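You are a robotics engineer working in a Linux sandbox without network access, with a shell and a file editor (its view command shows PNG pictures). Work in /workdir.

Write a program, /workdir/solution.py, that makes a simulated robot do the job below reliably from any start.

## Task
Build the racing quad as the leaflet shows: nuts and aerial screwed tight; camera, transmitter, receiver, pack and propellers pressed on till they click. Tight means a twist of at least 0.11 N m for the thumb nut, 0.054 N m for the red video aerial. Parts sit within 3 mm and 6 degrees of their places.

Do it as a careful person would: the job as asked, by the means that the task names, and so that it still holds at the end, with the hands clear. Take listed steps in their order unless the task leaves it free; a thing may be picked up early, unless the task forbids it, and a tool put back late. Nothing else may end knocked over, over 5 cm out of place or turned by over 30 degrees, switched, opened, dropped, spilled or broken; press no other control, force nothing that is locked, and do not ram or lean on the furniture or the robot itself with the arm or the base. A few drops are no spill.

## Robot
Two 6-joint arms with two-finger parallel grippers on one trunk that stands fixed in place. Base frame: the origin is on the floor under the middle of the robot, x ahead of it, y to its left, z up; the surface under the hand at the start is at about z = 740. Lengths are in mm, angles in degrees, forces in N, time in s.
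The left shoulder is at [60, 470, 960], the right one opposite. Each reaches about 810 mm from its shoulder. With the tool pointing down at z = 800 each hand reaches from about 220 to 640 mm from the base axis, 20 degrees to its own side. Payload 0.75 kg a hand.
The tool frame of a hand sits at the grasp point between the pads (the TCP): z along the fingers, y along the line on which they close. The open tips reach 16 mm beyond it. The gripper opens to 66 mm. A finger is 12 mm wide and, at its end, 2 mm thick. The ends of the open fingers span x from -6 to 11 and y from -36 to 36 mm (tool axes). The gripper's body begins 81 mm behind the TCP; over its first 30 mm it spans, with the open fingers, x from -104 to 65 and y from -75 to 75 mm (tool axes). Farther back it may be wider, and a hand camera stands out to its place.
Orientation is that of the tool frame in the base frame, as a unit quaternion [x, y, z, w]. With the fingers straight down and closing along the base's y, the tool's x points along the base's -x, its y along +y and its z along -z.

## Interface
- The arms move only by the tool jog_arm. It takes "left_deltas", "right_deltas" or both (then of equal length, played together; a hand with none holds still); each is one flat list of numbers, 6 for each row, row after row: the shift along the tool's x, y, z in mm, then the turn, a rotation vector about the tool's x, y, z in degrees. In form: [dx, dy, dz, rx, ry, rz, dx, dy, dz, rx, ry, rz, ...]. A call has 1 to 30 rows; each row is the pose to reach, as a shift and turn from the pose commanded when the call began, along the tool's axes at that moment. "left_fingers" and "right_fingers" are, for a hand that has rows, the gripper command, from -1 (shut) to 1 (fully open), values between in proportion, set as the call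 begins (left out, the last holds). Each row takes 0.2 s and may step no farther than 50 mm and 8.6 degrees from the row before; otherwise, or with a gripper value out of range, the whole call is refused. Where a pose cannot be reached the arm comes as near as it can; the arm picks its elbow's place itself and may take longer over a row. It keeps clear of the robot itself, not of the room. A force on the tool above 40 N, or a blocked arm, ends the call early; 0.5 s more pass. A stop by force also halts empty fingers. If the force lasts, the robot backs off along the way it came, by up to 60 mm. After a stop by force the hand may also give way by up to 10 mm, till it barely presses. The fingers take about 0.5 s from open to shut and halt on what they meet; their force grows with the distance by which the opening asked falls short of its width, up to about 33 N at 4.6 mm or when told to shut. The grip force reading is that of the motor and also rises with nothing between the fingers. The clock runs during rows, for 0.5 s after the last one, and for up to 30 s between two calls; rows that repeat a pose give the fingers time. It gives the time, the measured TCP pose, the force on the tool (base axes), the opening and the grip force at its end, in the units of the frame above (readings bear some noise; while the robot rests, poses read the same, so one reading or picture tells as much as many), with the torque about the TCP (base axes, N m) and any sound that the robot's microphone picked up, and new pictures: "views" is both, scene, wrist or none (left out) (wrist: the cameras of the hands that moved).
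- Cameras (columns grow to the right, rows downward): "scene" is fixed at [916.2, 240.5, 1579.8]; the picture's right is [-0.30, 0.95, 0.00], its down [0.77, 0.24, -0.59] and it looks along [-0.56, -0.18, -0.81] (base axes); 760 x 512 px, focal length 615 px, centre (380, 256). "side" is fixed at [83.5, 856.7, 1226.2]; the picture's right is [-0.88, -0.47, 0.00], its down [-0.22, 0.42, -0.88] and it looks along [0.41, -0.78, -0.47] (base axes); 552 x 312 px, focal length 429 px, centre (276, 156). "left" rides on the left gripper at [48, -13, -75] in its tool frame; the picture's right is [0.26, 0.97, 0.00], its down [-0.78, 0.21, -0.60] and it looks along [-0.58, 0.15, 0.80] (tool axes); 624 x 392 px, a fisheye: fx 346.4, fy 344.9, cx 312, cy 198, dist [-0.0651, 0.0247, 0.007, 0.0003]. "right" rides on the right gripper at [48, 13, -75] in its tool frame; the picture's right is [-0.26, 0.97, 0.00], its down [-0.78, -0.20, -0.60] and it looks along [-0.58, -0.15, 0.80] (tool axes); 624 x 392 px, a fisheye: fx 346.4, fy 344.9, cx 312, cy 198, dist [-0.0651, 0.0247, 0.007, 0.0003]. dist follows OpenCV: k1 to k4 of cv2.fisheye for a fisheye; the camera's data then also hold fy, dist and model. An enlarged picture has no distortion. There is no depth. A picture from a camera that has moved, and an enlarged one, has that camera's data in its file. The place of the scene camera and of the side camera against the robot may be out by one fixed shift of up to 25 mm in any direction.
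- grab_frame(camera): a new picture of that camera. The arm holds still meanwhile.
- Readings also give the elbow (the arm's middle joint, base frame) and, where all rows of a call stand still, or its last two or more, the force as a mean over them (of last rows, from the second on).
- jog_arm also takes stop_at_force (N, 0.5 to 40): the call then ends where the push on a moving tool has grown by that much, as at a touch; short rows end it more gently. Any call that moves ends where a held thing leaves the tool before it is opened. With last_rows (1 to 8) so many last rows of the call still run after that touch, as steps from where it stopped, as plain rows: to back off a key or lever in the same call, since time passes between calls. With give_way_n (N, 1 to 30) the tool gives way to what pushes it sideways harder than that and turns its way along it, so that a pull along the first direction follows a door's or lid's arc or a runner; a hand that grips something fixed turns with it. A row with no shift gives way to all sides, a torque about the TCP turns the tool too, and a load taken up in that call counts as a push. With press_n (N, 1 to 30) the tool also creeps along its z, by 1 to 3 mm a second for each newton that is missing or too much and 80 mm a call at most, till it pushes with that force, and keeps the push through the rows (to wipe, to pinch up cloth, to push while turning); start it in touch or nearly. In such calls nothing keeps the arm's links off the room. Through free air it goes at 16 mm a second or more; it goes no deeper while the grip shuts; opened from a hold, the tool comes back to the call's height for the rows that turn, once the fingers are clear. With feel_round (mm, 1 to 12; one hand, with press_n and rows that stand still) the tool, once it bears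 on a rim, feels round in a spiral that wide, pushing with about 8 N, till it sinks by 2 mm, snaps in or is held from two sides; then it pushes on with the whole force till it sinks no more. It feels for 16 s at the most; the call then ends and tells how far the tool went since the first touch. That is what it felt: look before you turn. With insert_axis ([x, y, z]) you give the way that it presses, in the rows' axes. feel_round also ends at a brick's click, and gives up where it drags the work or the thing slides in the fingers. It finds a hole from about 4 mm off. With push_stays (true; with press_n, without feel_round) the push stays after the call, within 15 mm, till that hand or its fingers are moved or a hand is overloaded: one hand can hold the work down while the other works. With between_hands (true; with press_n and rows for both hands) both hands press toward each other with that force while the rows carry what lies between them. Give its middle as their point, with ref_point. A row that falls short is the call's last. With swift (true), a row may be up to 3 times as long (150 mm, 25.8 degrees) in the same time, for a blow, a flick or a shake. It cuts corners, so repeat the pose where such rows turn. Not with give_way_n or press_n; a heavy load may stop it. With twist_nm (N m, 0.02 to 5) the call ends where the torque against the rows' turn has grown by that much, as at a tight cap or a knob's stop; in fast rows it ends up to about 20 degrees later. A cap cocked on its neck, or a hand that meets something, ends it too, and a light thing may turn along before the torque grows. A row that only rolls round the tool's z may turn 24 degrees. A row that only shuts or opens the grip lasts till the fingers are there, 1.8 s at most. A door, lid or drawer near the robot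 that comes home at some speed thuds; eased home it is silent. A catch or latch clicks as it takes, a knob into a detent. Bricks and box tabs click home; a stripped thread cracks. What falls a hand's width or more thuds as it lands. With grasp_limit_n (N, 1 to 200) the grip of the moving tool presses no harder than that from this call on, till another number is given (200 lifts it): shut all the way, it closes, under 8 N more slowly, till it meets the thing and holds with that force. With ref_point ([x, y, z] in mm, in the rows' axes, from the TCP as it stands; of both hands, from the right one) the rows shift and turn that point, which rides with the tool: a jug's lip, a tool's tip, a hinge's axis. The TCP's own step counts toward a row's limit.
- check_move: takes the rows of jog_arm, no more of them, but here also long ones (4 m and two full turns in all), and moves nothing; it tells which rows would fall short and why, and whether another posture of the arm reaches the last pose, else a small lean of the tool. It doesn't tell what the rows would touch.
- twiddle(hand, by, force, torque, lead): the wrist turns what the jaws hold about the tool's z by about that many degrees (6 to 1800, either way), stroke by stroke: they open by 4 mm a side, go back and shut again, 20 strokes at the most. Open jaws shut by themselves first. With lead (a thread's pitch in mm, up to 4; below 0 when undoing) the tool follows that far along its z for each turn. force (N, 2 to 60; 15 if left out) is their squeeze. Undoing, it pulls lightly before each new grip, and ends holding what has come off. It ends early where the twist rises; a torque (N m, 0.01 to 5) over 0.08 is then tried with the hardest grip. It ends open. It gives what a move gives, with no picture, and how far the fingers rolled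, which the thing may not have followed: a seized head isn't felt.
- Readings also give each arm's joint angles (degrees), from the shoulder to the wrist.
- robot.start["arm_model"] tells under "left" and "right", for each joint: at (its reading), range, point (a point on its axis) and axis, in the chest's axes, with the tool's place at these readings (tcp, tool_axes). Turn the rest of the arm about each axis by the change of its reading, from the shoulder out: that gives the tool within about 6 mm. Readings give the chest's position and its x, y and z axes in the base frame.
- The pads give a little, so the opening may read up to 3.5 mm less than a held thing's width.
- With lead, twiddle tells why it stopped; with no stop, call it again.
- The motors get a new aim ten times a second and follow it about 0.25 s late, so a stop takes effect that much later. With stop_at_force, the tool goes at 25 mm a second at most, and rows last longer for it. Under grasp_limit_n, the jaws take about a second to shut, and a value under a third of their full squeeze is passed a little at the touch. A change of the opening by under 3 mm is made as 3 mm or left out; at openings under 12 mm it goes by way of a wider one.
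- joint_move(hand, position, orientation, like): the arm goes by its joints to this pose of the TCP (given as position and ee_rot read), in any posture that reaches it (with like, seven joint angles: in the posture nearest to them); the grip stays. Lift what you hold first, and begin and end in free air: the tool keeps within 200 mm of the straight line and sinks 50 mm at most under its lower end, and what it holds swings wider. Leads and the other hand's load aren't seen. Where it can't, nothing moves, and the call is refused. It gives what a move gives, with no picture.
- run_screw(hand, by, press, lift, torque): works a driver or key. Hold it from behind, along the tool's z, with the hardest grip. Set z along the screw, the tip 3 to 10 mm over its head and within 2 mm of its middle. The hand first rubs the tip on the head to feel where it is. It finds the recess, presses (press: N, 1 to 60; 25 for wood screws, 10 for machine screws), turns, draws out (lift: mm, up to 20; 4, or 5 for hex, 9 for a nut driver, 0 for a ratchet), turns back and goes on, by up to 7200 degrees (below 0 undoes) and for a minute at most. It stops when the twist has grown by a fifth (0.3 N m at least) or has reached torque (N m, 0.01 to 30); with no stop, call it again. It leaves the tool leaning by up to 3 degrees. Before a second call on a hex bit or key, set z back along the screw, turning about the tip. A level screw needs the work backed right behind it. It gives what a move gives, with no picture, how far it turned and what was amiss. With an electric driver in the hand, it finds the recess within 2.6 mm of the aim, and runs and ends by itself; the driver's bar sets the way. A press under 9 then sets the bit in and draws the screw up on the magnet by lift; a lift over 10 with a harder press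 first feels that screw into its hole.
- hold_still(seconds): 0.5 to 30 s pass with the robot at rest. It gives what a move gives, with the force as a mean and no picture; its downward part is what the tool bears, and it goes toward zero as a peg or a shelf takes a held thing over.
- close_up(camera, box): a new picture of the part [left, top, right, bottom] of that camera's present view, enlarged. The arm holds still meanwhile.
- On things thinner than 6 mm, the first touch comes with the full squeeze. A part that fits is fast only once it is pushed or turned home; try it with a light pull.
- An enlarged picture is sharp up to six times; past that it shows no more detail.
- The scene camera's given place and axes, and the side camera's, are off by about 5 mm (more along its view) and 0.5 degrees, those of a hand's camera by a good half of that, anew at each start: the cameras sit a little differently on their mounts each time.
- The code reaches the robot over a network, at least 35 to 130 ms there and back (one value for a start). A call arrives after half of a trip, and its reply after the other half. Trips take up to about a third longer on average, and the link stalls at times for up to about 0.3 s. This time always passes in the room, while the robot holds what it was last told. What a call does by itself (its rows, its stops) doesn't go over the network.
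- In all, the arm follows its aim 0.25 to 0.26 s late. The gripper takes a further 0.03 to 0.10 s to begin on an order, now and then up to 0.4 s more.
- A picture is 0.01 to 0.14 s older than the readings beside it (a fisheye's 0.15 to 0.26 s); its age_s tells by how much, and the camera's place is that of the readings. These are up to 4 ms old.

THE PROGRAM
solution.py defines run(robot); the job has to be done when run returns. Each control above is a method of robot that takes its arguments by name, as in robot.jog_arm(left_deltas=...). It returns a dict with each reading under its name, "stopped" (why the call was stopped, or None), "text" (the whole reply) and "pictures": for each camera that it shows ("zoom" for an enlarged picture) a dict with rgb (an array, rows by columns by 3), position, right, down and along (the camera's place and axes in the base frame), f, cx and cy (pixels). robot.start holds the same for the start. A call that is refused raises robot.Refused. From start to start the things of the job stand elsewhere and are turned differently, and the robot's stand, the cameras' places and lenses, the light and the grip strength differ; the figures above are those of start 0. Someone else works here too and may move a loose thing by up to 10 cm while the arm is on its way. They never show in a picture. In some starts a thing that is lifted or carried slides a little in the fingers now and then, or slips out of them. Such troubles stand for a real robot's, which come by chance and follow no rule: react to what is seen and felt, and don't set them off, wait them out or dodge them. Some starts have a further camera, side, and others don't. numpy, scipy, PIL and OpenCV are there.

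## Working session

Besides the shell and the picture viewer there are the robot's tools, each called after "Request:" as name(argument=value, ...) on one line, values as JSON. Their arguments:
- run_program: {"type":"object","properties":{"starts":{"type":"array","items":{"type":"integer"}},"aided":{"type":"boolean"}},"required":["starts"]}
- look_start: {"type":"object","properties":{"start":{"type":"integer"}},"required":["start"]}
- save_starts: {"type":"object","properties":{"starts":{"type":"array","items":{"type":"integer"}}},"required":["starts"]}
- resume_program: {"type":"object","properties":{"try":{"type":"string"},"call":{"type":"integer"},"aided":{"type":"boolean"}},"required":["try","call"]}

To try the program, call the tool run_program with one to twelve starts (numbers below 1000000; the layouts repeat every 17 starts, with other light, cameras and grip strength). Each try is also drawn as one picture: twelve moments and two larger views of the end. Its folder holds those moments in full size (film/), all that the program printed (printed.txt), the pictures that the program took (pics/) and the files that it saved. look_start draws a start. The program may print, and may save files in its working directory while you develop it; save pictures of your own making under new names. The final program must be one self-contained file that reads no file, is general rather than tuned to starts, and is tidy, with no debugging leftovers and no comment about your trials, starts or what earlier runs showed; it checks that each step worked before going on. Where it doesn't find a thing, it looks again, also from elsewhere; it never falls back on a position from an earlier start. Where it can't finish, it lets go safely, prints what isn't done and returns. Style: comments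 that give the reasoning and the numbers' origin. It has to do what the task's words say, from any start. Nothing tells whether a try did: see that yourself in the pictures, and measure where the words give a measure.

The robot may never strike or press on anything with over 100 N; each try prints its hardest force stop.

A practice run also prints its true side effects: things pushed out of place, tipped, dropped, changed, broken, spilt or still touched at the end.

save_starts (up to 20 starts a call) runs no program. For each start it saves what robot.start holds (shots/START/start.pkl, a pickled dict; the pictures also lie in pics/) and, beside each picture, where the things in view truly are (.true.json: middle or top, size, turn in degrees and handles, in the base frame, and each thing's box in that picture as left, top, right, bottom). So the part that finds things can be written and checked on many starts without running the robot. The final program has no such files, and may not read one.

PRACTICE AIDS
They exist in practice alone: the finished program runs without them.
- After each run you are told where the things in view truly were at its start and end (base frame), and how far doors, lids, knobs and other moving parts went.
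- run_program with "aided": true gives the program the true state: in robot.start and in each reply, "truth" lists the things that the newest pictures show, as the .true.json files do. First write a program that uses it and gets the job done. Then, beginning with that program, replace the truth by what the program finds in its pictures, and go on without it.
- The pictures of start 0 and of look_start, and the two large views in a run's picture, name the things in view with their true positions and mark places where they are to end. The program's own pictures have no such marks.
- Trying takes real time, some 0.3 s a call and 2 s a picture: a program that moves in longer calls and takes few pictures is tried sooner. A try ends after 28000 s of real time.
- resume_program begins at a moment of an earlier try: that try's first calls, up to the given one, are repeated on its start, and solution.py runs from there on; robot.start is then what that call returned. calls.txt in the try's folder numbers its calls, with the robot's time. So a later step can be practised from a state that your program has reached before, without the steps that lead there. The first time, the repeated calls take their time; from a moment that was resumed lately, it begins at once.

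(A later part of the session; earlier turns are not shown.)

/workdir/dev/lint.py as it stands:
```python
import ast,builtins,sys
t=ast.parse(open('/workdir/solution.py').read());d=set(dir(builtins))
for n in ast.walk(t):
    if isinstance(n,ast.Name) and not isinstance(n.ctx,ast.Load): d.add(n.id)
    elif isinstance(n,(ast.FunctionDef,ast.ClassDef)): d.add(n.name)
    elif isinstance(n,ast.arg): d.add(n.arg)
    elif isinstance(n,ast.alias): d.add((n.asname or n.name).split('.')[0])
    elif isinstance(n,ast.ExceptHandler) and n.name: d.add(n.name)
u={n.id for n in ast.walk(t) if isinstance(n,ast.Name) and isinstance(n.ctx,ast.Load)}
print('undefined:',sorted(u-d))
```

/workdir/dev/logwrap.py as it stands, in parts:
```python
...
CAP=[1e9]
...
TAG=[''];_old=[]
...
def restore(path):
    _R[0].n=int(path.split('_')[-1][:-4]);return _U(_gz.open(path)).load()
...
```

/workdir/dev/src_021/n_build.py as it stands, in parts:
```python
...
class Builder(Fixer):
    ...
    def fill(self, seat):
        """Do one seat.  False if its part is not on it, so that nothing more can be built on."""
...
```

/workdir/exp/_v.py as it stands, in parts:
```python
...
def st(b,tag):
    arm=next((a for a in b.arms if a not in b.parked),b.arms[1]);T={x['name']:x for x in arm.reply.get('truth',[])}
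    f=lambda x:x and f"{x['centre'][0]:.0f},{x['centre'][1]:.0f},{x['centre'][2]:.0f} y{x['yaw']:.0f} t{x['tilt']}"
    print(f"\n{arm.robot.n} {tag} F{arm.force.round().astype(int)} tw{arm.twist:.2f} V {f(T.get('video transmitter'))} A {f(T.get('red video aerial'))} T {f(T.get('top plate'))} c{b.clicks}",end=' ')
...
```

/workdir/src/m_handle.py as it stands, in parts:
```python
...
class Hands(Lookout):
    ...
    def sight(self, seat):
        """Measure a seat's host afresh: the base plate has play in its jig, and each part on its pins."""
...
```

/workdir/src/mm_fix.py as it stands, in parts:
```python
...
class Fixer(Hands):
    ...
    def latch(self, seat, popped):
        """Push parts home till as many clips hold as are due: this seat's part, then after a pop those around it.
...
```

```bash
cd /workdir && cat src/n_build.py
```

```text
# ============================================================================
# The leaflet's steps.
# ============================================================================
def corners(x, y):
    return [(0, 0, 0)] + [(sx * x, sy * y, 0) for sx, sy in SIGNS]


class Builder(Fixer):
    """Takes the steps in their order, and gets each part to its seat by whatever legs it needs."""

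    def __init__(self, robot):
        super().__init__(robot)
        self.to_do = []
        # A refused call, or a sum that fails for want of edges or of reach, need not end the build.
        self.mishaps = (robot.Refused, ValueError, IndexError, cv2.error)

    def seats(self):
        """The seats in the leaflet's order; a host is mounted before the parts that go on it."""
        base = Seat(BASE, None, EYE, "lay", 0)
        base.part = self.bench.base
        arms = [Seat(MOTOR_ARM, base, pose(rot(Z, heading((sx, sy))), (sx * STACK, sy * STACK, 0)), "lay", 27,
                     keys=[(0, 0, 0), (18.5, 0, 0)]) for sx, sy in SIGNS]
        top = Seat(TOP, base, shift(0, 0, POST_TOP), "lay", 12, keys=corners(POST_X, POST_Y))
        video = Seat(TRANSMITTER, base, shift(TAIL_SEAT, 0, 0), "click", 7, 1, corners(11, 12))
        return [
            *arms,
            Seat(CONTROLLER, base, shift(0, 0, 5), "lay", 22, keys=corners(STACK, STACK)),
            Seat(FLIGHT, base, shift(0, 0, 14), "lay", 13, keys=corners(STACK, STACK)),
            video,
            Seat(CAMERA, base, shift(NOSE_SEAT, 0, 0), "click", 6, 1, corners(9.5, 9.5)),
            top,
            *(Seat(NUT, top, shift(sx * POST_X, sy * POST_Y, 3), "screw", 9, 4.5) for sx, sy in SIGNS),
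            Seat(RECEIVER, top, shift(-50, 0, 3), "click", 5, 1.5, corners(4, 4)),
            Seat(PACK, top, shift(4, 0, 3), "click", 9, 6.8, corners(24, 17), 1.0),
            Seat(AERIAL, video, shift(SOCKET, 0, 20), "screw", 7, 2.8),
            *(Seat(PURPLE if sx == sy else GREEN, arm, shift(MOTOR, 0, 22.1), "click", 8.1, 2)
              for (sx, sy), arm in zip(SIGNS, arms))]

    def drop_off(self, arm):
        """Get rid of a part that cannot go where it was meant to, or note that it has slipped out."""
        thing = arm.held
        if arm.holding:
            arm.rise(20)
            thing.T = arm.tool @ arm.in_hand
            spots = free_spots(self.bench, thing, self.arms, False)
            tools = spots @ inv(arm.in_hand)
            costs = awkwardness(arm, tools) + np.linalg.norm(tools[:, :3, 3] - arm.tool[:3, 3], axis=1) / 200 \
                + self.bench.relief(thing).crowding(shift(0, 0, 3) @ tools, np.full(len(tools), arm.held_width), 1)
            if np.isfinite(costs).any() and self.set_down(arm, tools[costs.argmin()]):
                return
        thing.T = arm.tool @ arm.in_hand
        self.bench.lose(thing)
        arm.held = None
        arm.fingers(OPEN)
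        arm.rise(30)

    def locate(self, thing):
        """Make sure where a loose part is, searching for it if need be."""
        for _ in range(3):
            if thing.T is None and not self.search(thing):
                return False
            if self.inspect(thing):
                return True
        return False

    def make_room(self, thing, seat, depth):
        """With no way for a part, move the neighbour without which there would be one."""
        places = [thing.centre] + ([apply(seat.host.T, seat.at[:3, 3])] if seat else [])
        others = sorted((other for other in self.bench.loose() if other is not thing),
                        key=lambda other: min(norm(other.centre - place) for place in places) - other.shape.radius)
        blockers = [other for other in others[:4] if plan(self.bench, self.arms, thing, seat, [other])]
        return depth < 2 and any(self.bring(other, depth=depth + 1) for other in blockers or others[:1 - depth])

    def carry(self, thing, seat, leg):
        """One leg of a part's way.  True if it has arrived, False if it is part of the way, None after a mishap."""
        note(what='leg', kind=thing.kind.name, seat=bool(seat), side=leg.arm.side, cost=leg.cost, direct=leg.direct)
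        if not self.pick(thing, leg):
            return None
        arm, grip = leg.arm, thing.kind.grips.tools[leg.grip]
        if seat and leg.direct:
            seat.left = None
        if self.mount(arm, seat, leg.goal) if seat and leg.direct else self.set_down(arm, leg.goal @ grip):
            return leg.direct
        if arm.holding:
            thing.failed.append(grip)
        self.drop_off(arm)
        return None

    def confirm(self, thing, seat, clicked):
        """Make sure that a part is on its seat, screwing it down if it is of that kind."""
        if seat.way == "screw":
            seat.left = THREADS[thing.kind].degrees if seat.left is None else seat.left
            return self.fasten(thing, seat)
        seat.done = clicked or self.check(thing, seat)
        return seat.done

    def bring(self, thing, seat=None, anew=False, depth=0):
        """Take a part to a seat, or with no seat to a place aside; if 'anew', even one that is on its seat."""
        troubles, unseen, stuck = 0, 0, 0
        for k in range(24):
            if troubles > 9 or unseen > 2 or stuck > 2:
                break
            try:
                if seat:
                    self.uncover(thing, unseen)
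                    if troubles or seat.host.kind is not BASE and not k:
                        self.sight(seat)
                if not self.locate(thing):
                    unseen += 1
                    continue
                # A part that slipped out over its seat may have fallen into place.
                clicks, arrived = self.clicks, seat and not anew and seat.holds(thing.T)
                if not arrived:
                    leg = plan(self.bench, self.arms, thing, seat) or tumble(self.bench, self.arms, thing)
                    if not leg:
                        note(what='noplan', kind=thing.kind.name)
                        stuck += 1 if self.make_room(thing, seat, depth) else 2
                        continue
                    arrived, anew = self.carry(thing, seat, leg), False
                if arrived and (not seat or self.confirm(thing, seat, seat.way == "click" and self.clicks > clicks)):
                    if seat:
                        thing.seat, seat.part = seat, thing
                    return True
                anew = bool(arrived) and seat.way == "screw" and seat.left is None
                troubles += arrived is not False
            except self.mishaps as error:
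                print("A move with the", thing.kind.name, "failed:", repr(error))
                note(what='error', trace=__import__('traceback').format_exc())
                troubles += 3
                self.free_hands()
        return False

    def free_hands(self):
        for arm in self.arms:
            if arm.held:
                self.drop_off(arm)

    def clear_site(self):
        """Move the loose parts that lie where a motor arm is to go, or that the growing quad would shut in."""
        bench = self.bench
        quad = [bench.base] + [Thing(seat.kind, seat.place) for seat in self.to_do]
        bench.site = bench.footprint(quad[1:5]).maps[16] > 0
        for thing in bench.loose():
            turn = max(k for k, part in enumerate(quad) if part.kind is thing.kind)
            if thing.T is not None:
                now, then = (first_grips(self.arms, thing, Relief(bench.heights(quad[:k])))[1].min() for k in (1, turn))
                if then > now + RELAY or bench.site.take(Relief.cells(apply(thing.T, thing.shape.edge_points))).any():
                    self.bring(thing)

    def uncover(self, thing, sought):
        """Move what lies on a part.  One that is nowhere to be seen may be under the top plate."""
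        bench = self.bench
        for other in sorted(bench.loose(), key=lambda other: -other.shape.radius):
            if other is thing or other.kind not in (TOP, PACK, MOTOR_ARM, CONTROLLER, FLIGHT):
                continue
            if thing.T is None:
                covers = other.kind is TOP and (sought or thing.fresh and other.T[2, 2] < 0.9995)
            else:
                over = Relief(bench.heights([other])).maps[2]
                points = apply(thing.T, thing.shape.face_points)
                covers = (over.take(Relief.cells(points)) > points[:, 2].max()).mean() > 0.12
            if covers:
                place = other.T
                if self.bring(other) and thing.T is None:
                    thing.last = place
                return

    def choose(self, seat):
        """Of the loose parts of the seat's kind, the one that is easiest to bring."""
        parts = [thing for thing in self.bench.things if thing.kind is seat.kind and not thing.seat]
        seen = [thing for thing in parts if thing.T is not None]
        if len(seen) < 2:
            return (seen or parts)[0]
        legs = [plan(self.bench, self.arms, thing, seat) for thing in seen]
        return seen[int(np.argmin([leg.cost if leg else np.inf for leg in legs]))]

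    def fill(self, seat):
        """Do one seat.  False if its part is not on it, so that nothing more can be built on."""
        thing, pops = self.choose(seat), self.pops
        self.due = self.clicks + (seat.way == "click")
        for attempt in range(3):
            thing.seat = None
            if not self.bring(thing, seat, attempt > 0):
                return False
            if self.latch(seat, self.pops > pops):
                return True
            # A part that stays high under the fingertips' push is taken off and put on anew.
            if seat.way != "click" or self.check(thing, seat) and seat.misses(thing.T, seat.nearest(thing.T))[0, 2] < 0.8:
                break
        seat.done = False
        return True

    def build(self):
        if self.begin():
            self.to_do = self.seats()
            self.clear_site()
            all(self.fill(seat) for seat in self.to_do)

    def leave(self):
        """Set down what is held, and take the hands away."""
        self.free_hands()
        for arm in self.arms:
            self.park(arm)


def run(robot):
    builder = Builder(robot)
    for step in (builder.build, builder.leave):
        try:
            step()
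        except builder.mishaps as error:
            print("Broken off:", repr(error))
    undone = [seat.name for seat in builder.to_do if not seat.done] if builder.to_do else ["everything"]
    print("Not done: " + ", ".join(undone) if undone else "The quad is built.")
```

```bash
cd /workdir && cat src/g_arm.py && cat src/m_handle.py
```

```text
# ============================================================================
# Moving an arm and looking with its camera.
# ============================================================================
OPEN = 66.0


class Arm:
    """One arm.  Paths are lists of joint readings; poses are true poses of the tool."""

    # Every joint comes to its last stop the same way round, so friction leaves it
    # short by a like amount each time.  The run-up lifts the tool some 30 mm.
    RUN_UP = np.array([-0.7, -2.5, -1.3, 1.5, 3.0, 1.5])
    STIFFNESS = np.array([330, 330, 330, 150, 150, 150])    # N m a radian, from pressing on the bench
    RUN_IN = (1, 1, 0.7, 0.5, 0.35, 0.22, 0.12, 0.06, 0.02, 0, 0)
    # A joint comes to rest off its aim: it sags by so many degrees for each N m of weight, and friction
    # holds it back, the shoulder's more with its load.  Both are fitted to the readings after free moves.
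    SAG, LOADED = np.array([0, 0.17, 0.11, 0.4, 0.2, 0]), np.array([0, 0.07, 0, 0, 0, 0])
    FRICTION, SCATTER = np.array([0.16, 0.27, 0.28, 0.17, 0.18, 0.15]), np.array([0.08, 0.2, 0.3, 0.17, 0.25, 0.2])

    def __init__(self, robot, side):
        self.robot, self.side = robot, side
        self.sign = 1 if side == "left" else -1
        start = robot.start
        self.shoulder = np.add(start["arm_model"][side]["point"][1], start["chest position"])
        self.snaps, self.pops = 0, 0    # clips heard to take, and to let go
        self.read(start)
        self.friction = self.FRICTION.copy()
        self.lose_aim()
        self.lens = {k: v for k, v in start["pictures"][side].items() if k != "rgb"}
        axes = Rotation.from_matrix(np.array([self.lens[k] for k in ("right", "down", "along")]).T)
        mount = inv(chain(self.q)[0]) @ pose(axes.as_matrix(), self.lens["position"] - self.shoulder)
        self.calibration = Calibration(self.shoulder, mount)
        self.patch, self.patched_at = np.zeros(6), EYE
        self.grey = None
        self.held, self.held_width, self.in_hand, self.weighed = None, 0.0, EYE, 0.0

    def read(self, reply):
        """The tool's pose is read more finely than the joints, so it sharpens their angles."""
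        side = self.side
        q = np.delete(reply[side + "_joint angles"], 2) * np.where([1, 0, 0, 1, 0, 1], -self.sign, 1)
        read = pose(Rotation.from_quat(reply[side + "_ee_rot"]).as_matrix(),
                    reply[side + "_position"] - self.shoulder)
        J, trust = jacobian(q), belief(0.04, 0.06)
        self.q = q + np.linalg.solve(J.T @ trust @ J + np.eye(6) / 0.03 ** 2,
                                     J.T @ trust @ gap(read, chain(q)[0]))
        self.reply, self.width = reply, reply[side + "_grip_width"]
        self.squeeze = reply[side + "_grip_force"]
        self.force = np.array(reply.get(side + "_mean force", reply[side + "_ft_force"]), float)
        # Only the last joint is nearly free of friction, so only the torque about its axis is of use.
        # It counts against a clockwise turn.
        self.twist = -float(read[:3, 2] @ reply[side + "_torque"])
        self.listen(reply)

    def listen(self, reply):
        heard = str(reply.get("heard"))
        self.snaps += heard.count("snap") + heard.count("click")
        self.pops += heard.count("pop")

    @property
    def clicks(self):
        return self.snaps - self.pops

    @property
    def holding(self):
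        """The pads give, so the opening reads up to 3.5 mm less than the part is wide."""
        return -4.6 < self.width - self.held_width < 3

    # --------------------------------------------------------------- the aim
    # Rows are steps from the pose commanded, which no reading tells.  So it is estimated, along with
    # the joints' friction, from where the arm comes to rest (a Kalman filter).
    def lose_aim(self):
        """At the start and after a stop, it is only known that the arm hangs below its aim."""
        self.way = np.zeros(6)
        self.aim = self.q - self.lag_at(self.q)
        self.unsure = np.diag(np.r_[np.radians([0.4] * 3), [2] * 3, [0.1] * 6] ** 2)

    def lag_at(self, q):
        """How far the joints rest from their aims, having come the way that they last moved."""
        load = weights_on(q)
        return self.SAG * load - self.way * (self.friction + self.LOADED * np.abs(load))

    def learn(self, roughness):
        """Mend the aim by the reading after a move through free air; a wild reading counts for less."""
        slopes = np.c_[np.linalg.inv(jacobian(self.aim, 300 * X)), -np.diag(self.way)]
        self.unsure[:6, :6] += np.diag(np.r_[np.radians([0.015] * 3), [0.15] * 3] ** 2)
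        miss = self.q - self.aim - self.lag_at(self.q)
        spread, noise = slopes @ self.unsure @ slopes.T, np.diag((roughness * self.SCATTER) ** 2)
        noise *= max(miss @ np.linalg.solve(spread + noise, miss) / 9, 1)
        gain = self.unsure @ slopes.T @ np.linalg.inv(spread + noise)
        self.aim = self.aim + slopes[:, :6] @ gain[:6] @ miss
        self.friction += gain[6:] @ miss
        self.unsure -= gain @ slopes @ self.unsure

    # ------------------------------------------------------------ true poses
    @property
    def mount(self):
        return self.calibration.mount

    def _patch(self, T):
        """The newest fix mends the calibration, the less the farther from where it was made."""
        way = gap(T, self.patched_at)
        share = np.exp(-(norm(way[3:]) / 150) ** 2 - (norm(way[:3]) / 0.6) ** 2)
        centre = self.patched_at[:3, 3]
        return shift(share * self.patch[3:]) @ about(centre, exp_rot(share * self.patch[:3]))

    def tool_at(self, q):
        T = self.calibration.tool(q)
        return self._patch(T) @ T

    @property
    def tool(self):
        return self.tool_at(self.q)

    def joints(self, T, near=None):
        """The readings for a pose, or for an array of poses near one."""
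        return self.calibration.joints(inv(self._patch(T if near is None else near)) @ T)

    def truly(self, camera):
        """Take this as where the camera truly is now."""
        self.patched_at = self.calibration.tool(self.q)
        self.patch = gap(camera @ inv(self.mount), self.patched_at)

    # ---------------------------------------------------------------- moving
    def send(self, aims, **options):
        """Play these joint aims as rows.  False if the robot stopped on the way."""
        if not np.isfinite(aims).all():
            return False
        rows, last = [], self.aim
        for aim in aims:
            step = gap(*chain(np.array([aim, last]))[0])
            count = int(max(norm(step[3:]) / 44, np.degrees(norm(step[:3])) / 7.5, np.abs(aim - last).max() / 12)) + 1
            rows += [last + (aim - last) * (k + 1) / count for k in range(count)]
            last = aim
        for part in np.array_split(np.array(rows), -(-len(rows) // 30)):
            steps = inv(chain(self.aim)[0]) @ chain(part)[0]
            deltas = np.c_[steps[:, :3, 3], np.degrees(log_rot(steps[:, :3, :3]))]
            self.read(self.robot.jog_arm(**{self.side + "_deltas": deltas.ravel().tolist()}, **options))
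            self.aim = part[-1]
            if self.reply["stopped"]:
                self.lose_aim()
                return False
        return True

    def follow(self, path, pace=38.0, rest=2, **options):
        """Go along a path at up to 'pace' mm a row, easing in and out; what is out of reach is left off.

        Where a joint turns round, its aim first jumps across the band in which it sticks.
        """
        path = np.array([self.q, *(q for q in path if leeway(q) > -3)])
        if len(path) == 1:
            return False
        steps = np.diff(path, axis=0)
        middles = np.einsum("nij,nj->ni", jacobian(path[:-1] + steps / 2), steps)
        lengths = np.maximum(np.linalg.norm(middles[:, 3:], axis=1),
                             np.maximum(300 * np.linalg.norm(middles[:, :3], axis=1), 3 * np.abs(steps).max(1)))
        marks = np.r_[0, np.cumsum(lengths + 1e-6)]
        aims, gone, speed, last = [], 0.0, 0.0, self.q
        lag = self.q - self.aim
        while gone < marks[-1]:
            speed = min(pace, 1.6 * speed + 0.2 * pace, 0.55 * (marks[-1] - gone) + 0.8)
            gone = min(gone + speed, marks[-1])
            q = np.array([np.interp(gone, marks, column) for column in path.T])
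            ahead = np.array([np.interp(gone + 4, marks, column) for column in path.T]) - last
            moving = np.abs(ahead) > 0.12
            turned = moving & (np.sign(ahead) != self.way)
            self.way = np.where(moving, np.sign(ahead), self.way)
            lag = np.where(turned | moving & (gone > 25), self.lag_at(q), lag)
            aims.append(q - lag)
            last = q
        went = self.send(aims + aims[-1:] * rest, **options)
        if went and marks[-1] > 60:
            self.learn(2)
        return went

    def line(self, T):
        """The path that takes the tool straight to a pose."""
        here = self.tool
        step = gap(T, here)
        count = int(max(norm(step[3:]) / 12, np.degrees(norm(step[:3])) / 5)) + 1
        return [self.joints(between(here, T, (k + 1) / count)) for k in range(count)]

    def run_up(self, q, point, aside=0.0):
        """A step of all the joints, each well beyond its friction, that lifts a point of the tool, straight up or aside."""
        J = jacobian(q, apply(chain(q)[0], point))[3:5]
        free, tries = [0, 3, 4], []
        for signs in itertools.product((1, -1), repeat=3):
            step = self.RUN_UP.copy()
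            step[free] *= signs
            A = J[:, free] * np.abs(step[free])
            change = -A.T @ np.linalg.solve(A @ A.T + 0.3 * np.eye(2), J @ step - aside)
            step[free] += change * np.abs(step[free])
            small = np.maximum(0.7 - np.abs(step / self.RUN_UP), 0).sum()
            tries.append((0.3 * norm(change) + norm(J @ step - aside) + 8 * small - 0.1 * sum(signs), step))
        return min(tries, key=lambda one: one[0])[1]

    def above(self, T, point, aside=0.0):
        """The joint angles from which the run to this pose begins."""
        goal = self.joints(T)
        return goal + self.run_up(goal, point, aside) if leeway(goal) > 0 else goal

    def settle(self, T, point, within=0.5, tries=6, aside=0.0):
        """Bring a point of the tool to its place, with run-ups till it is near enough.

        Its height scatters by 1.4 mm, so one that twice ends 3 mm high has met something.
        """
        goal = self.joints(T)
        if leeway(goal) < 0:
            return False
        step, high = self.run_up(goal, point, aside), 0
        for k in range(tries + 1):
            if (self.q - goal)[1] > 0.6 * step[1] and not self.follow([goal + step], 16, 0):
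                return False
            self.way = -np.sign(step)
            if not self.send([goal - self.lag_at(goal) + share * step for share in self.RUN_IN]):
                return False
            miss = apply(self.tool, point) - apply(T, point)
            high = high + 1 if miss[2] > 3 else 0
            if not high:
                self.learn(1)
            if high > 1 or not high and (k + 1 >= tries or norm(miss[:2]) < within * (1 + 0.2 * k) and miss[2] > -2):
                break
        return not high

    def creep(self, step, pace=2.0, **options):
        """Shift the aim without regard to where the arm is, so that no joint is kicked."""
        here, count = self.tool, int(norm(step) / pace) + 2
        start = self.joints(here)
        return self.send([self.aim + self.joints(shift(step * min(k + 1, count) / count) @ here) - start
                          for k in range(count + 1)], **options)

    def flex(self, force, point, q=None):
        """How far the aims must lead the joints for a point of the tool to push with this force."""
        q = self.q if q is None else q
        torques = np.degrees(jacobian(q, apply(chain(q)[0], point))[3:].T @ force) / 1000
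        return np.degrees(torques / self.STIFFNESS)

    def swing(self, path, point, push):
        """Go evenly along a path, a row for each pose, and push down on the way and at its end."""
        aims = []
        for last, q in zip([path[0], *path], path):
            self.way = np.where(np.abs(q - last) > 0.05, np.sign(q - last), self.way)
            aims.append(q - self.lag_at(q) + self.flex(-push * Z, point, q))
        return self.send(aims + aims[-1:])

    def rise(self, height, way=Z):
        """Go straight up, or another way, gently at first."""
        return self.follow(self.line(shift(height * way) @ self.tool), 12)

    def fingers(self, width, **options):
        command = float(np.clip(2 * width / OPEN - 1, -1, 1))
        return self.send([self.aim] * 3, **{self.side + "_fingers": command}, **options)

    def let_go(self, opening, **options):
        """Open till the fingers bear on nothing: wider if they still pinch, less wide if they are hemmed in."""
        for _ in range(3):
            self.fingers(opening, **options)
            if self.squeeze < 2:
                break
            opening = self.width + (4 if self.width > opening else -2)

    # --------------------------------------------------------------- looking
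    def zoom(self, target=None, radius=60.0):
        """An enlarged picture of a ball round the target, or of the whole middle of the view."""
        camera, lens = self.tool @ self.mount, self.lens
        size, centre, half = np.array([624, 392]), np.array([312, 196]), 196
        if target is not None:
            local = apply(inv(camera), target)
            off = np.arctan2(norm(local[:2]), local[2])
            centre = (lens["cx"], lens["cy"]) + lens["f"] * off * (1 + lens["dist"][0] * off ** 2) * unit(local[:2])
            half = int(np.clip(lens["f"] * np.arctan2(radius, norm(local)), 55, 196))
        corner = np.clip(centre - half, 0, size - 2 * half).astype(int)
        box = np.r_[corner, corner + 2 * half].tolist()
        reply = self.robot.close_up(camera=self.side, box=box)
        self.listen(reply)
        picture = Picture(reply["pictures"]["zoom"], camera, self.grey)
        self.grey = picture.grey
        picture.q, picture.width = self.q, self.width
        picture.blockers = [(FINGERS[side], inv(self.mount) @ shift(0, side * self.width / 2, 0), 1.0) for side in (-1, 1)]
        return picture


# ============================================================================
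# Taking parts up, setting them down and putting them on their seats.
# ============================================================================
class Seat:
    """Where a part goes on its host, and how it is fixed there: 'lay', 'click' or 'screw'.

    The host is the part on another seat.  The part first meets its pins or guides 'entry' mm above its
    place, and merely laid on them it 'rests' so high.  'keys' are the points of its foot that have to meet them,
    and farther off than its 'play' it has missed them.
    """

    def __init__(self, kind, under, at, way, entry, rests=0.0, keys=((0, 0, 0),), play=3.0):
        self.name, self.kind, self.under, self.at = kind.name, kind, under, at
        self.way, self.entry, self.rests, self.keys = way, entry, rests, np.array(keys, float)
        self.play, self.part, self.done = play, None, False
        self.left = None                # on a thread, the degrees still to turn

    @property
    def host(self):
        return self.under.part

    @property
    def place(self):
        """Where the part will be, even if its host is not there yet."""
        return (self.host.T if self.host else self.under.place) @ self.at

    def goals(self):
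        """Every pose in which the part is right; one that is free to turn comes in steps of 20 degrees."""
        turns = 18 if self.kind in (PURPLE, GREEN, NUT, AERIAL) else self.kind.turns
        ways = pose(spin(2, np.arange(turns) * 360 / turns))
        if self.kind is NUT:
            ways = np.concatenate([ways, ways @ NUT.likes[1]])
        return self.place @ ways

    def nearest(self, T):
        return min(self.goals(), key=lambda goal: turn_of(inv(goal) @ T))

    def misses(self, T, goal):
        """How far each key is from its place, in the host's axes; a round part's turn does not count."""
        return (apply(T, self.keys) - apply(goal, self.keys)) @ self.host.T[:3, :3]

    def holds(self, T):
        """Whether a part in this pose is on its pins or in its guides, with a margin to the task's 3 mm and 6 degrees."""
        goal = self.nearest(T)
        misses = self.misses(T, goal)
        misses[:, 2] -= np.clip(misses[:, 2], 0, self.rests)
        # Nothing but its thread can keep a nut or the aerial upright so near its place.
        misses[:, :2] /= 2 if self.way == "screw" else 1
        return np.abs(misses).max() < 1.8 and angle(T[:3, 2], goal[:3, 2]) < (4 if self.way == "lay" else 8)


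class Hands(Lookout):
    """The skills of the hands."""

    def weigh(self, arm, picture, doubt=1.0):
        """Measure how the held part sits in the hand.  False if the picture does not show it there."""
        thing, tool = arm.held, picture.camera @ inv(arm.mount)
        others = nearby(thing.shape, tool @ arm.in_hand, self.bench.others(thing))

        def fitted(in_hand, scale):
            T = tool @ in_hand
            # The pads fix it across the fingers; along them it may slide, and it may turn between them.
            covariance = np.linalg.inv(belief(np.array([1, 2, 1]) * scale, np.array([0.8, 0.3, 0.8]) * scale, tool[:3, :3]))
            prior = np.linalg.inv(widened(covariance, apply(T, thing.shape.centre) - apply(tool, PAD)))
            return fit(thing.shape, T, [picture], prior, min(2.5 * scale, 6), others, 900)

        found = fitted(arm.in_hand, doubt)
        if found.quality < max(0.5, arm.weighed - 0.2):
            # It may have swung round between the pads, or slid along them; but that has to explain much more.
            swings = [about(PAD, rot(Y, turn)) for turn in range(-48, 49, 8)]
            slides = [shift(x, 0, z) for x in (-6, 0, 6) for z in (-5, 0, 5)]
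            start, least, length = arm.in_hand, found.quality + 0.12, 0.6 * found.length
            for moves in (swings, slides, swings[4:9]):
                best = max((fitted(move @ start, 2.5) for move in moves), key=lambda one: one.quality * (one.length > length))
                start = inv(tool) @ best.T
                if best.quality > least and best.length > length:
                    found, least = best, best.quality
                if found.quality > 0.65:
                    break
        arm.weighed = found.quality
        if found.quality > 0.3:
            arm.in_hand = inv(tool) @ found.T
        note(what='weigh', q=found.quality, n=picture.n, T=found.T, kind=thing.kind.name, in_hand=arm.in_hand)
        return found.quality > 0.3

    def snap_held(self, arm, seat=None, doubt=1.0, free=True):
        """A picture of the held part, and of its seat if it is near."""
        T, shape = arm.tool @ arm.in_hand, arm.held.shape
        middle = apply(T, shape.centre if seat is None else (shape.centre + seat.keys[0]) / 2)
        picture = self.snap(arm, middle, max(shape.radius + 15, 60), seat and seat.host, free)
        return arm.holding and self.weigh(arm, picture, doubt)

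    def release(self, arm):
        """Open, no wider than there is room, and go straight up; a finger that is under the part is drawn out."""
        thing, tool = arm.held, arm.tool
        thing.T = tool @ arm.in_hand
        arm.let_go(self.bench.relief(thing).opening(tool, max(arm.held_width, arm.width), 1.5))
        arm.held = None
        arm.rise(40, Z if abs(tool[2, 1]) < 0.3 else -tool[:3, 2])

    def pick(self, thing, plan):
        """Take a part up.  False if it has moved, or the fingers did not get it."""
        arm, grips = plan.arm, thing.kind.grips
        width, grip = grips.widths[plan.grip], grips.tools[plan.grip]
        tool = plan.start @ grip
        # More room is needed round a part that lies askew, and by fingers that slope but come straight down.
        depth = apply(thing.T, thing.shape.vertices)[:, 2].max() - apply(tool, PAD)[2] + 4
        more = 0.6 * turn_of(inv(thing.T) @ plan.start) + 2 * depth * abs(tool[2, 1])
        opening = self.bench.relief(thing).opening(tool, width + more, 3)
        if not self.travel(arm, arm.above(tool, PAD), opening):
            return False
        seen = self.snap(arm, thing.centre, max(thing.shape.radius + 15, 60), thing).host
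        note(what='hover', q=seen.quality, off=gap(seen.T, thing.T))
        if seen.quality < 0.3:
            return False
        if not arm.settle(tool, PAD, 1.0, 3):
            thing.failed.append(grip)
            arm.rise(40)
            return False
        high = apply(arm.tool, PAD)[2] - apply(tool, PAD)[2]
        if high > 1.2:
            arm.creep(-high * Z)
        arm.held, arm.held_width, arm.weighed = thing, width, 0.0
        arm.in_hand = inv(arm.tool) @ plan.start
        arm.in_hand[1, 3] = inv(grip)[1, 3]
        arm.fingers(0)
        note(what='grip', width=arm.width, expected=width, high=apply(arm.tool, PAD)[2] - apply(tool, PAD)[2])
        if 3 <= arm.width - width < 8:
            # A part that lies askew may come into line only once it is off the ground.
            arm.rise(12)
            if not arm.holding:
                arm.rise(-12)
        if not arm.holding:
            thing.failed.append(grip)
            arm.let_go(opening)
            arm.held = None
            arm.rise(40)
            return False
        self.bench.vacate(thing)
        arm.rise(35)
        self.snap_held(arm, doubt=2)
        return True

    def set_down(self, arm, tool):
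        """Stand the held part on the mat, with the tool turned and placed about like this."""
        thing = arm.held
        floor = self.bench.floor(thing.kind, tool @ arm.in_hand)
        for last in (False, True):
            T = shift(0, 0, floor + 0.2 - apply(tool @ arm.in_hand, thing.shape.vertices)[:, 2].min()) @ tool
            T = shift(0, 0, max(0.3 - self.bench.relief(thing).finger_room(T[None], np.array([arm.width]))[0][0], 0)) @ T
            if last:
                arm.settle(T, PAD, 1.2, 1)
            elif not self.travel(arm, arm.above(T, PAD)) or not self.snap_held(arm):
                return False
        self.release(arm)
        thing.T = thing.kind.settled(thing.T, floor)
        return True

    def aim(self, arm, seat, hover, careful):
        """Bring the held part just over its pins; if careful, checking by pictures till it is right to half a mm."""
        for k in range(4):
            if not arm.settle(hover @ inv(arm.in_hand), apply(arm.in_hand, seat.keys[0]), *((0.5, 6) if careful else (0.8, 2))):
                return False
            if not careful:
                break
            if not self.snap_held(arm, seat, 0.6):
                return False
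            misses = seat.misses(arm.tool @ arm.in_hand, hover)
            note(what='aim', misses=misses, tries=k)
            if np.linalg.norm(misses[:, :2], axis=1).max() < 0.6 + 0.15 * k:
                break
        return True

    def height(self, arm, seat, goal):
        """How far the held part's highest key is above its place."""
        return seat.misses(arm.tool @ arm.in_hand, goal)[:, 2].max()

    def fits(self, arm, goal):
        """Whether the hand can bring the part there, as it now sits between the fingers."""
        tool = goal[None] @ inv(arm.in_hand)
        room = self.bench.relief(arm.held).finger_room(tool, np.array([arm.held_width]))[0][0]
        return leeway(arm.joints(tool[0])) > 1 and room > -1

    def engage(self, arm, seat, goal):
        """Get the held part onto its pins.  After a miss it tries again, a little to one side."""
        up, key = seat.host.T[:3, 2], apply(arm.in_hand, seat.keys[0])
        low = max(seat.entry - 6, seat.rests)
        enough, hover = 0.55 * seat.entry + 0.45 * low, shift((seat.entry + 3) * up) @ goal
        if not (self.fits(arm, goal) and self.travel(arm, arm.above(hover @ inv(arm.in_hand), key))
                and self.snap_held(arm, seat)):
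            return False
        for attempt in range(12):
            offset = rot(Z, 137 * attempt) @ X * 0.33 * np.sqrt(max(attempt - 1, 0))
            if not self.aim(arm, seat, shift(offset) @ hover, attempt % 4 == 0):
                return False
            clicks = arm.clicks
            for _ in range(2):
                arm.creep(-up * (self.height(arm, seat, goal) - low + 1.5 * (low == seat.rests)))
                # On top of the pins it would push with 8 N or so; with less, the joints may merely have stuck.
                if self.height(arm, seat, goal) < enough - 0.5 or arm.force[2] > 5:
                    break
            if not self.snap_held(arm, seat, 1.5, False):
                return False
            misses = seat.misses(arm.tool @ arm.in_hand, goal)
            note(what='engage', misses=misses, force=arm.force)
            if misses[:, 2].max() < enough and norm(misses[0, :2]) < seat.play or arm.clicks != clicks:
                return True
            arm.rise(12)
        return False

    def press(self, arm, point, most=32, kept=0):
        """Push straight down at a point of the tool, harder and harder, till something clicks; then ease off.

        Push fits need up to 30 N.  The joints' friction takes a few more, and so does a part that sinks.
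        """
        rest, last, clicks = arm.aim.copy(), 0.0, arm.clicks
        for force in (8, 15, 21, 27, 32, 37, 42):
            arm.send([rest + arm.flex(-f * Z, point) for f in (*np.linspace(last, force, 5)[1:], force, force)])
            last = force
            note(what='press', force=force, read=arm.force, heard=arm.reply.get('heard'), at=apply(arm.tool, point))
            if arm.clicks > clicks or arm.reply["stopped"] or arm.force[2] > most:
                break
        if not arm.reply["stopped"]:
            arm.send([rest + arm.flex(-f * Z, point) for f in np.linspace(last, kept, 4)[1:]])

    def mount(self, arm, seat, goal):
        """Put the held part on its seat and let go.  False if it is still in the hand, or was lost."""
        clicks = arm.clicks
        for _ in range(2):
            if not self.engage(arm, seat, goal):
                return False
            if seat.way == "click" and arm.clicks <= clicks:
                self.press(arm, PAD)
            if seat.way != "click" or arm.clicks > clicks or not arm.holding:
                break
            # It may have caught on a guide; then it is lifted off and put on anew.
            if self.snap_held(arm, seat, 1.5, False) and self.height(arm, seat, goal) < 2.5:
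                break
        for push in (0.5, 2, 4) if seat.way == "lay" else ():
            arm.creep(-seat.host.T[:3, 2] * (self.height(arm, seat, goal) + push), 2.5)
            self.snap_held(arm, seat, 1.5, False)
            note(what='down', misses=seat.misses(arm.tool @ arm.in_hand, goal), force=arm.force)
            if self.height(arm, seat, goal) < 1.2:
                break
        self.release(arm)
        return True

    def sight(self, seat):
        """Measure a seat's host afresh: the base plate has play in its jig, and each part on its pins."""
        host = seat.host
        pictures = self.look(apply(host.T, seat.at[:3, 3]), 75, 2, 170)
        others = nearby(host.shape, host.T, self.bench.others(host))
        found = fit(host.shape, host.T, pictures, belief((0.7, 0.7, 2), 1), 3, others, 900)
        if found.quality < 0.5:
            wider = fit(host.shape, host.T, pictures, belief((2, 2, 5), 4), 9, others, 900)
            found = wider if wider.quality > found.quality + 0.08 else found
        note(what='sight', q=found.quality, off=gap(found.T, host.T))
        if found.quality > 0.4:
            self.bench.move(host, found.T)
        return found.quality > 0.4

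    def check(self, thing, seat):
        """Look at a part that was put on its seat.  True if it sits there."""
        host, radius = seat.host, max(thing.shape.radius + 20, 70)
        goal = seat.nearest(thing.T)
        pictures = self.look(thing.centre, radius, 2, max(165, 2.2 * radius), host=host)
        others = nearby(thing.shape, goal, self.bench.others(thing))
        starts = (goal, thing.T) + (shift(0, 0, seat.rests) @ goal,) * (seat.way == "screw")
        found = max((fit(thing.shape, T, pictures, belief(3, 2), 3, others, 900) for T in starts),
                    key=lambda one: one.quality)
        note(what='check', q=found.quality, misses=seat.misses(found.T, goal), turn=turn_of(inv(goal) @ found.T), tilt=angle(found.T[:3, 2], goal[:3, 2]))
        on_host = inv(host.T) @ found.T
        seen = [picture.host.T for picture in pictures if picture.host.edges > 0.45]
        if seen:
            self.bench.move(host, between(seen[0], seen[-1], 0.5))
        thing.T = host.T @ on_host
        return found.quality > 0.35 and seat.holds(thing.T)
```

```bash
cd /workdir && cat exp/direct.py exp/vt_lib.py exp/v2.py; cat exp/e21.py; cat dev/logwrap.py; cat build.py
```

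```text
SHUT=Shape(FINGERS[1].solids+FINGERS[-1].solids+[Solid("black", rect(*box[:4]), *box[4:]) for box in BODY_BOXES],6)
def direct_pose(b,vtx,crowns=((0,-10,13.9),(0,10,13.9),(7,-10,13.9),(7,10,13.9),(-6,-9,16.5),(-6,9,16.5))):
    things=[t for t in b.bench.known(vtx) if norm(t.centre-vtx.centre)<170]
    pts=np.concatenate([apply(t.T,np.r_[t.shape.edge_points,t.shape.face_points]) for t in things]+[apply(vtx.T,vtx.shape.edge_points[vtx.shape.edge_points[:,2]>17])])
    pts=pts[(pts[:,2]>vtx.T[2,3]+12)&(np.linalg.norm(pts-vtx.centre,axis=1)<130)];pts=pts[np.unique((pts/2).round(),axis=0,return_index=True)[1]].astype(np.float32)
    turn,lean,roll=(a.ravel() for a in np.meshgrid(np.arange(0,360,10),(22,32,42,50,58),np.arange(0,360,20)))
    R=spin(2,turn)@spin(1,lean)@spin(2,roll)@DOWN
    shares=np.exp(-(R[:,2]@TIPS.T)/0.5);touch=shares@TIPS/shares.sum(1,keepdims=True);best=(np.inf,)
    for crown in crowns:
        point=apply(vtx.T,crown);tools=pose(R,point-(R@touch[...,None])[...,0])
        for arm in b.arms:
            c=awkwardness(arm,tools)
            for k in np.nonzero(c<9)[0]:
                if c[k]>best[0]: continue
                P=apply(inv(tools[k]),pts);d=(P@SHUT.planes[:,:,:3].reshape(-1,3).T.astype(np.float32)+SHUT.planes[:,:,3].ravel()).reshape(len(P),-1,MOST_FACES).max(2).min()
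                cost=c[k]+2*max(3.5-d,0)+100*(d<1)
                if cost<best[0]: best=(cost,arm,tools[k],touch[k],point,d,crown)
    return best
def st(b,tag):
    arm=next((a for a in b.arms if a not in b.parked),b.arms[1]);T={x['name']:x for x in arm.reply.get('truth',[])}
    f=lambda x:x and f"{x['centre'][0]:.0f},{x['centre'][1]:.0f},{x['centre'][2]:.0f} y{x['yaw']:.0f} t{x['tilt']}"
    print(f"\n{arm.robot.n} {tag} F{arm.force.round().astype(int)} tw{arm.twist:.2f} V {f(T.get('video transmitter'))} A {f(T.get('red video aerial'))} T {f(T.get('top plate'))} c{b.clicks}",end=' ')
def press_v(b,arm,point,forces=(8,15,21,27),keep=False):
    rest,last,clicks=arm.aim.copy(),0.0,arm.clicks
    for force in forces:
        arm.send([rest+arm.flex(-f*Z,point) for f in (*np.linspace(last,force,5)[1:],force,force)]);last=force;st(b,f'press{force}')
        if arm.clicks>clicks or arm.reply['stopped']: break
    if not keep and not arm.reply['stopped']: arm.send([rest+arm.flex(-f*Z,point) for f in np.linspace(last,0,4)[1:]]);st(b,'eased')
    return rest
def direct(b,vtx):
    cost,arm,tool,touch,point,d,crown=direct_pose(b,vtx,((7,-10,13.9),(7,10,13.9)))
    back=-tool[:3,2];hover=shift(5*back)@tool
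    b.travel(arm,arm.joints(shift(45*back)@tool),22);b.snap(arm,point,70,vtx.seat.host);arm.fingers(0)
    arm.follow(arm.line(hover),10);st(b,f'hover miss {(apply(arm.tool,touch)-apply(hover,touch)).round(1)}')
    arm.creep(point-apply(arm.tool,touch)-Z);st(b,f'crept {(apply(arm.tool,touch)-point).round(1)}')
    arm.zoom(point,50)
    press_v(b,arm,touch,(8,15,21,27,32));arm.rise(40,back);st(b,'off')
def grab(b,aerial):
    seat=aerial.seat;centre=apply(seat.host.T,seat.at[:3,3])+63*Z
    arm,tool,_=b.stroke(aerial,centre,45);tool=about(centre,rot(Z,-20))@tool;pad=apply(inv(tool),centre)
    b.travel(arm,arm.above(tool,pad),30);b.snap(arm,centre-40*Z,90,seat.host.seat.host);arm.settle(tool,pad,.5,4);0
    arm.fingers(0,grasp_limit_n=200);return arm,pad
def nudge(b,arm,pad,T,tag):
    arm.send([arm.aim+(arm.joints(T@arm.tool)-arm.joints(arm.tool))*s for s in (.33,.67,1,1)]);st(b,tag)
def run(robot):
    b,seats=restore('/workdir/runs/022_start12/ckpt_304.pkl');aerial,vtx=seats[15].part,seats[6].part
    b.sight(seats[6]);b.due=b.clicks+1
    _b,_p=b.bed,b.push
    def bed(*a): _b(*a);st(b,'bed')
    def push(*a): _p(*a);st(b,'push')
    b.bed,b.push=bed,push
    for k in range(3):
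        arm,pad=grab(b,aerial)
        for d in (6,-12,6): arm.creep(d*(Y if k%2 else X),3)
        arm.let_go(30);arm.rise(35);st(b,'free')
        v=next(x for x in arm.reply['truth'] if x['name'].startswith('video'))
        if v['tilt']>20 or not b.latch(seats[15],False): break
WHERE={0:(384.0,242.7),1:(351.1,27.0),2:(359.6,258.3),3:(320.3,149.2),4:(359.1,214.2),5:(304.6,179.5),6:(352.2,3.4),7:(285.3,42.9),8:(382.9,229.6),9:(336.8,105.0),10:(417.2,265.7),11:(285.2,43.9),12:(334.2,111.3),13:(378.0,176.6),14:(346.0,67.8),15:(283.9,50.1),16:(380.4,246.8)}
def layout(robot):
    p=robot.start['left_position'];z={7:1053.8,11:1045.7}
    return min(WHERE,key=lambda k:norm(np.subtract(p[:2],WHERE[k]))+(abs(p[2]-z[k])/4 if k in z else 0))
TODO={13:[6,15,'test',8,14],12:[6,8,15,'test',13],9:[6,8,14,15,'test'],16:[6,15,'test',8,14],15:[8,12,11,9],5:[8,11,9,10],7:[8,9,12,10],2:[8,14,11,9],3:list(range(9)),6:[4,5,6,7,8,13,14,9],1:[0,1,2,3,16,17,4,5]}
CAP[0]=790
def latch_test(b,seat):
    thing=seat.part
    if not thing: return
    centre=apply(seat.host.T,seat.at[:3,3])+63*Z
    arm,tool,_=b.stroke(thing,centre,45);pad=apply(inv(tool),centre)
    def look(w): note(what='lt',step=w,snaps=arm.snaps,pops=arm.pops);arm.zoom(centre-50*Z,110)
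    b.travel(arm,arm.above(tool,pad),30);b.snap(arm,centre-40*Z,90,seat.host);arm.settle(tool,pad,.7,3);look('open')
    arm.fingers(0);look('shut')
    arm.rise(5);look('up5');arm.rise(-5);look('down')
    b.press(arm,pad);look('pressed')
    arm.rise(5);look('up5');arm.rise(-5);look('down')
    b.press(arm,pad);look('pressed')
    arm.rise(5,Y);look('side');arm.rise(-5,Y);look('back')
    b.press(arm,pad);look('pressed')
    arm.let_go(30);arm.rise(35);look('end')
def run(robot):
    lay=layout(robot);print('layout',lay)
    b=Builder(robot);TAG[0]='begin'
    if not b.begin(): return print('no begin')
    seats=b.seats();checkpoint((b,seats),'begin');TAG[0]='clear'
    b.to_do=seats
    if 0 in TODO[lay]: b.clear_site()
    for i in TODO[lay]:
        if i=='test':
            TAG[0]='test';latch_test(b,seats[15]);continue
        s=seats[i]
        if s.host is None: continue
        TAG[0]=s.name
        try: ok=b.fill(s)
        except Exception:
            print(_tb.format_exc());ok=False;b.free_hands()
        print(s.name[:9],'OK' if ok else 'FAILED',s.done,robot.n);checkpoint((b,seats),s.name)
    b.leave()
import pickle as _pickle, time as _time, traceback as _tb
LOG=[];_R=[None]
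def _f(v):
    return np.round(v,2).tolist() if isinstance(v,(np.ndarray,float,np.floating)) else v
def note(**k):
    LOG.append(dict(k='note',call=_R[0].n,tag=TAG[0],**k))
CAP=[1e9]
class _Cap(BaseException): pass
class _Robot:
    def __init__(s,r): s._r=r;s.start=r.start;s.Refused=r.Refused;s.n=0
    def __getattr__(s,name):
        f=getattr(s._r,name)
        def g(**kw):
            if s.n>=CAP[0]: raise _Cap()
            s.n+=1;r=f(**kw)
            e={k:v for k,v in r.items() if k!='pictures' and 'chest' not in k}
            LOG.append(dict(k='call',n=s.n,name=name,kw=kw,r=e))
            if r.get('stopped'): print(f'[{s.n}] STOPPED',r['stopped'][:90])
            for l in r['text'].split('\n'):
                if not l.startswith(('left','right','chest','time','stops so')) and 'stops so far' not in l and name!='close_up' and not r.get('stopped'): print(f'[{s.n}]',l.replace('heard: ','')[:100],end=' ')
            return r
        return g
_zoom,_send=Arm.zoom,Arm.send
def _z(s,*a,**k):
    p=_zoom(s,*a,**k);p.n=s.robot.n;LOG.append(dict(k='pic',n=p.n,side=s.side,q=s.q,width=s.width,pic=p,tag=TAG[0],mount=s.mount));_old.append(LOG[-1])
    while len(_old)>24: _freeze(_old.pop(0))
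    return p
def _freeze(l):
    p=l.pop('pic');l.update(camera=p.camera,f=p.f,cx=p.middle[0],cy=p.middle[1],grey=p.grey,blockers=[b[1] for b in p.blockers])
    if hasattr(p,'host'): l['host']=(p.host.T,p.host.edges,p.host.quality)
def _s(s,aims,**k):
    q0=s.q;r=_send(s,aims,**k);LOG.append(dict(k='send',n=s.robot.n,side=s.side,q0=q0,q=s.q,aim=np.array(aims[-1]),way=s.way.copy(),tool=s.tool,force=s.force,width=s.width,tag=TAG[0],t=s.reply['time_s'],by=_tb.extract_stack(limit=2)[0].name));return r
Arm.zoom,Arm.send=_z,_s
TAG=[''];_old=[]
import fcntl as _fc,ctypes as _ct,os as _os,random as _rd
_trim=_ct.CDLL(None).malloc_trim;_trim(0);_fa=find_all
def find_all(*a):
    try: f=open(f'/tmp/lock{_rd.randrange(3)}','a')
    except OSError: return _fa(*a)
    with f:
        _fc.flock(f,_fc.LOCK_EX);r=_fa(*a);_trim(0);return r
_G={k:v for k,v in globals().items() if isinstance(v,Kind)};_G.update({k+'.shape':v.shape for k,v in _G.items()})
class _P(_pickle.Pickler):
    def persistent_id(s,o):
        if o is _R[0]: return 'robot'
        return next((k for k,v in _G.items() if v is o),None) if isinstance(o,(Kind,Shape)) else None
    def reducer_override(s,o):
        if isinstance(o,type) and globals().get(o.__name__) is o and o.__name__ in _MINE: return eval,(f'__import__("builtins")._CLS["{o.__name__}"]',)
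        return NotImplemented
class _U(_pickle.Unpickler):
    def persistent_load(s,k): return _R[0] if k=='robot' else _G[k]
_MINE={k:v for k,v in globals().items() if isinstance(v,type) and v.__module__==Arm.__module__}
import builtins as _b,gzip as _gz;_b._CLS=_MINE
def checkpoint(state,name):
    with _gz.open(f'ckpt_{_R[0].n}.pkl','wb',1) as f: _P(f).dump(state)
    _trim(0);B=state[0].bench;note(what='state',name=name,things=[(t.kind.name,t.T,bool(t.seat)) for t in [B.base]+B.things])
    _pickle.dump([l for l in LOG if 'pic' not in l],open('log.pkl','wb'))
def restore(path):
    _R[0].n=int(path.split('_')[-1][:-4]);return _U(_gz.open(path)).load()
np.set_printoptions(precision=2,suppress=True,linewidth=200)
def logged(run):
    def r(robot):
        _R[0]=_Robot(robot)
        try: run(_R[0])
        except _Cap: print('cap')
        except Exception: print(_tb.format_exc())
        finally:
            for l in _old: _freeze(l)
            _pickle.dump(LOG,open('log.pkl','wb'));print('cpu',round(_time.process_time()),'MB',__import__('resource').getrusage(0).ru_maxrss//1000)
    return r
"""build.py [experiment file]: solution.py = src/*.py (+ the experiment, with logging)"""
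import glob,sys
s=''.join(open(f).read() for f in sorted(glob.glob('/workdir/src/*.py')))
if len(sys.argv)>1: s+='\n'+open('/workdir/dev/logwrap.py').read()+'\n'+open(sys.argv[1]).read()+'\n'+'run=logged(run)\n'
else: s=s.rstrip()+'\n'
open('/workdir/solution.py','w').write(s);compile(s,'solution.py','exec')
```

```bash
cd /workdir && cat > exp/v3.py <<'E'
def run(robot):
    b,seats=restore('/workdir/runs/022_start12/ckpt_304.pkl');aerial,vtx=seats[15].part,seats[6].part
    CAP[0]=304+260
    b.sight(seats[6]);b.due=b.clicks+1
    _b,_p=b.bed,b.push
    def bed(*a): _b(*a);st(b,'bed')
    def push(*a): _p(*a);st(b,'push')
    b.bed,b.push=bed,push
    print('latch',b.latch(seats[15],False))
    TAG[0]='nut';print(b.fill(seats[11]),seats[11].done);st(b,'nut')
E
cat exp/vt_lib.py exp/v3.py > exp/_v.py && python3 build.py exp/_v.py && python3 dev/lint.py
```

```text
undefined: ['direct_pose']
```

```bash
cd /workdir && cat exp/direct.py exp/vt_lib.py exp/v3.py > exp/_v.py && python3 build.py exp/_v.py && python3 dev/lint.py
```

```text
undefined: []
```

Request:
resume_program(try="022_start12", call=304, aided=true)

```text
start 12: the program ran to its end; ended at 1341 s after 219 calls; force stops 0; side effects: none; picture: runs/027_start12/film.png
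truly, at the start (base frame, mm): motor arm middle [318.0, 193.0, 756.0], turned -91.0 degrees; motor arm middle [494.0, 131.0, 765.0], turned 30.0 degrees; motor arm middle [446.0, 246.0, 768.0], turned -90.0 degrees; motor arm middle [488.0, 246.0, 768.0], turned -90.0 degrees; speed controller middle [367.0, 29.0, 753.0], turned 113.0 degrees; flight controller middle [601.0, 109.0, 753.0], turned 167.0 degrees; top plate middle [570.0, 254.0, 763.0], turned 0.0 degrees; nose camera middle [568.0, 48.0, 758.0], turned 77.0 degrees; video transmitter middle [306.0, -87.0, 752.0], turned -97.0 degrees; thumb nut middle [403.0, -248.0, 754.0], turned 43.0 degrees; thumb nut middle [368.0, -92.0, 754.0], turned 8.0 degrees; thumb nut middle [613.0, -187.0, 754.0], turned -142.0 degrees; thumb nut middle [604.0, -133.0, 754.0], turned -54.0 degrees; satellite receiver middle [539.0, -131.0, 755.0], turned -166.0 degrees; yellow race pack middle [471.0, -181.0, 762.0], turned -137.0 degrees; red video aerial middle [560.0, -320.0, 786.0], turned -90.0 degrees
truly, at the end (base frame, mm): motor arm middle [318.0, 193.0, 756.0], turned -91.0 degrees; motor arm middle [494.0, 131.0, 765.0], turned 30.0 degrees; motor arm middle [446.0, 246.0, 768.0], turned -90.0 degrees; motor arm middle [488.0, 246.0, 768.0], turned -90.0 degrees; speed controller middle [368.0, 29.0, 753.0], turned 113.0 degrees; flight controller middle [601.0, 109.0, 753.0], turned 168.0 degrees; top plate middle [479.0, -49.0, 793.0], turned -93.0 degrees; nose camera middle [568.0, 48.0, 758.0], turned 77.0 degrees; video transmitter middle [552.0, -53.0, 772.0], turned -93.0 degrees; thumb nut middle [403.0, -248.0, 754.0], turned 43.0 degrees; thumb nut middle [533.0, -73.0, 795.0], turned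 -12.0 degrees; thumb nut middle [613.0, -187.0, 754.0], turned -142.0 degrees; thumb nut middle [604.0, -133.0, 754.0], turned -54.0 degrees; satellite receiver middle [539.0, -131.0, 755.0], turned -166.0 degrees; yellow race pack middle [471.0, -181.0, 762.0], turned -137.0 degrees; red video aerial middle [556.0, -53.0, 813.0], turned -154.0 degrees

325 bed F[ 0  0 -2] tw0.00 V 552,-53,771 y-93 t0 A 556,-54,813 y-154 t0 T 480,-50,794 y-92 t0 c0 [336] snap 
338 push F[ 3  2 -1] tw0.03 V 552,-53,772 y-93 t1 A 557,-53,813 y-154 t1 T 481,-50,794 y-92 t1 c1 latch True
True True

523 nut F[ 1  1 -2] tw0.00 V 552,-53,772 y-93 t0 A 556,-53,813 y-154 t0 T 479,-49,793 y-93 t0 c1 cpu 11 MB 236
```

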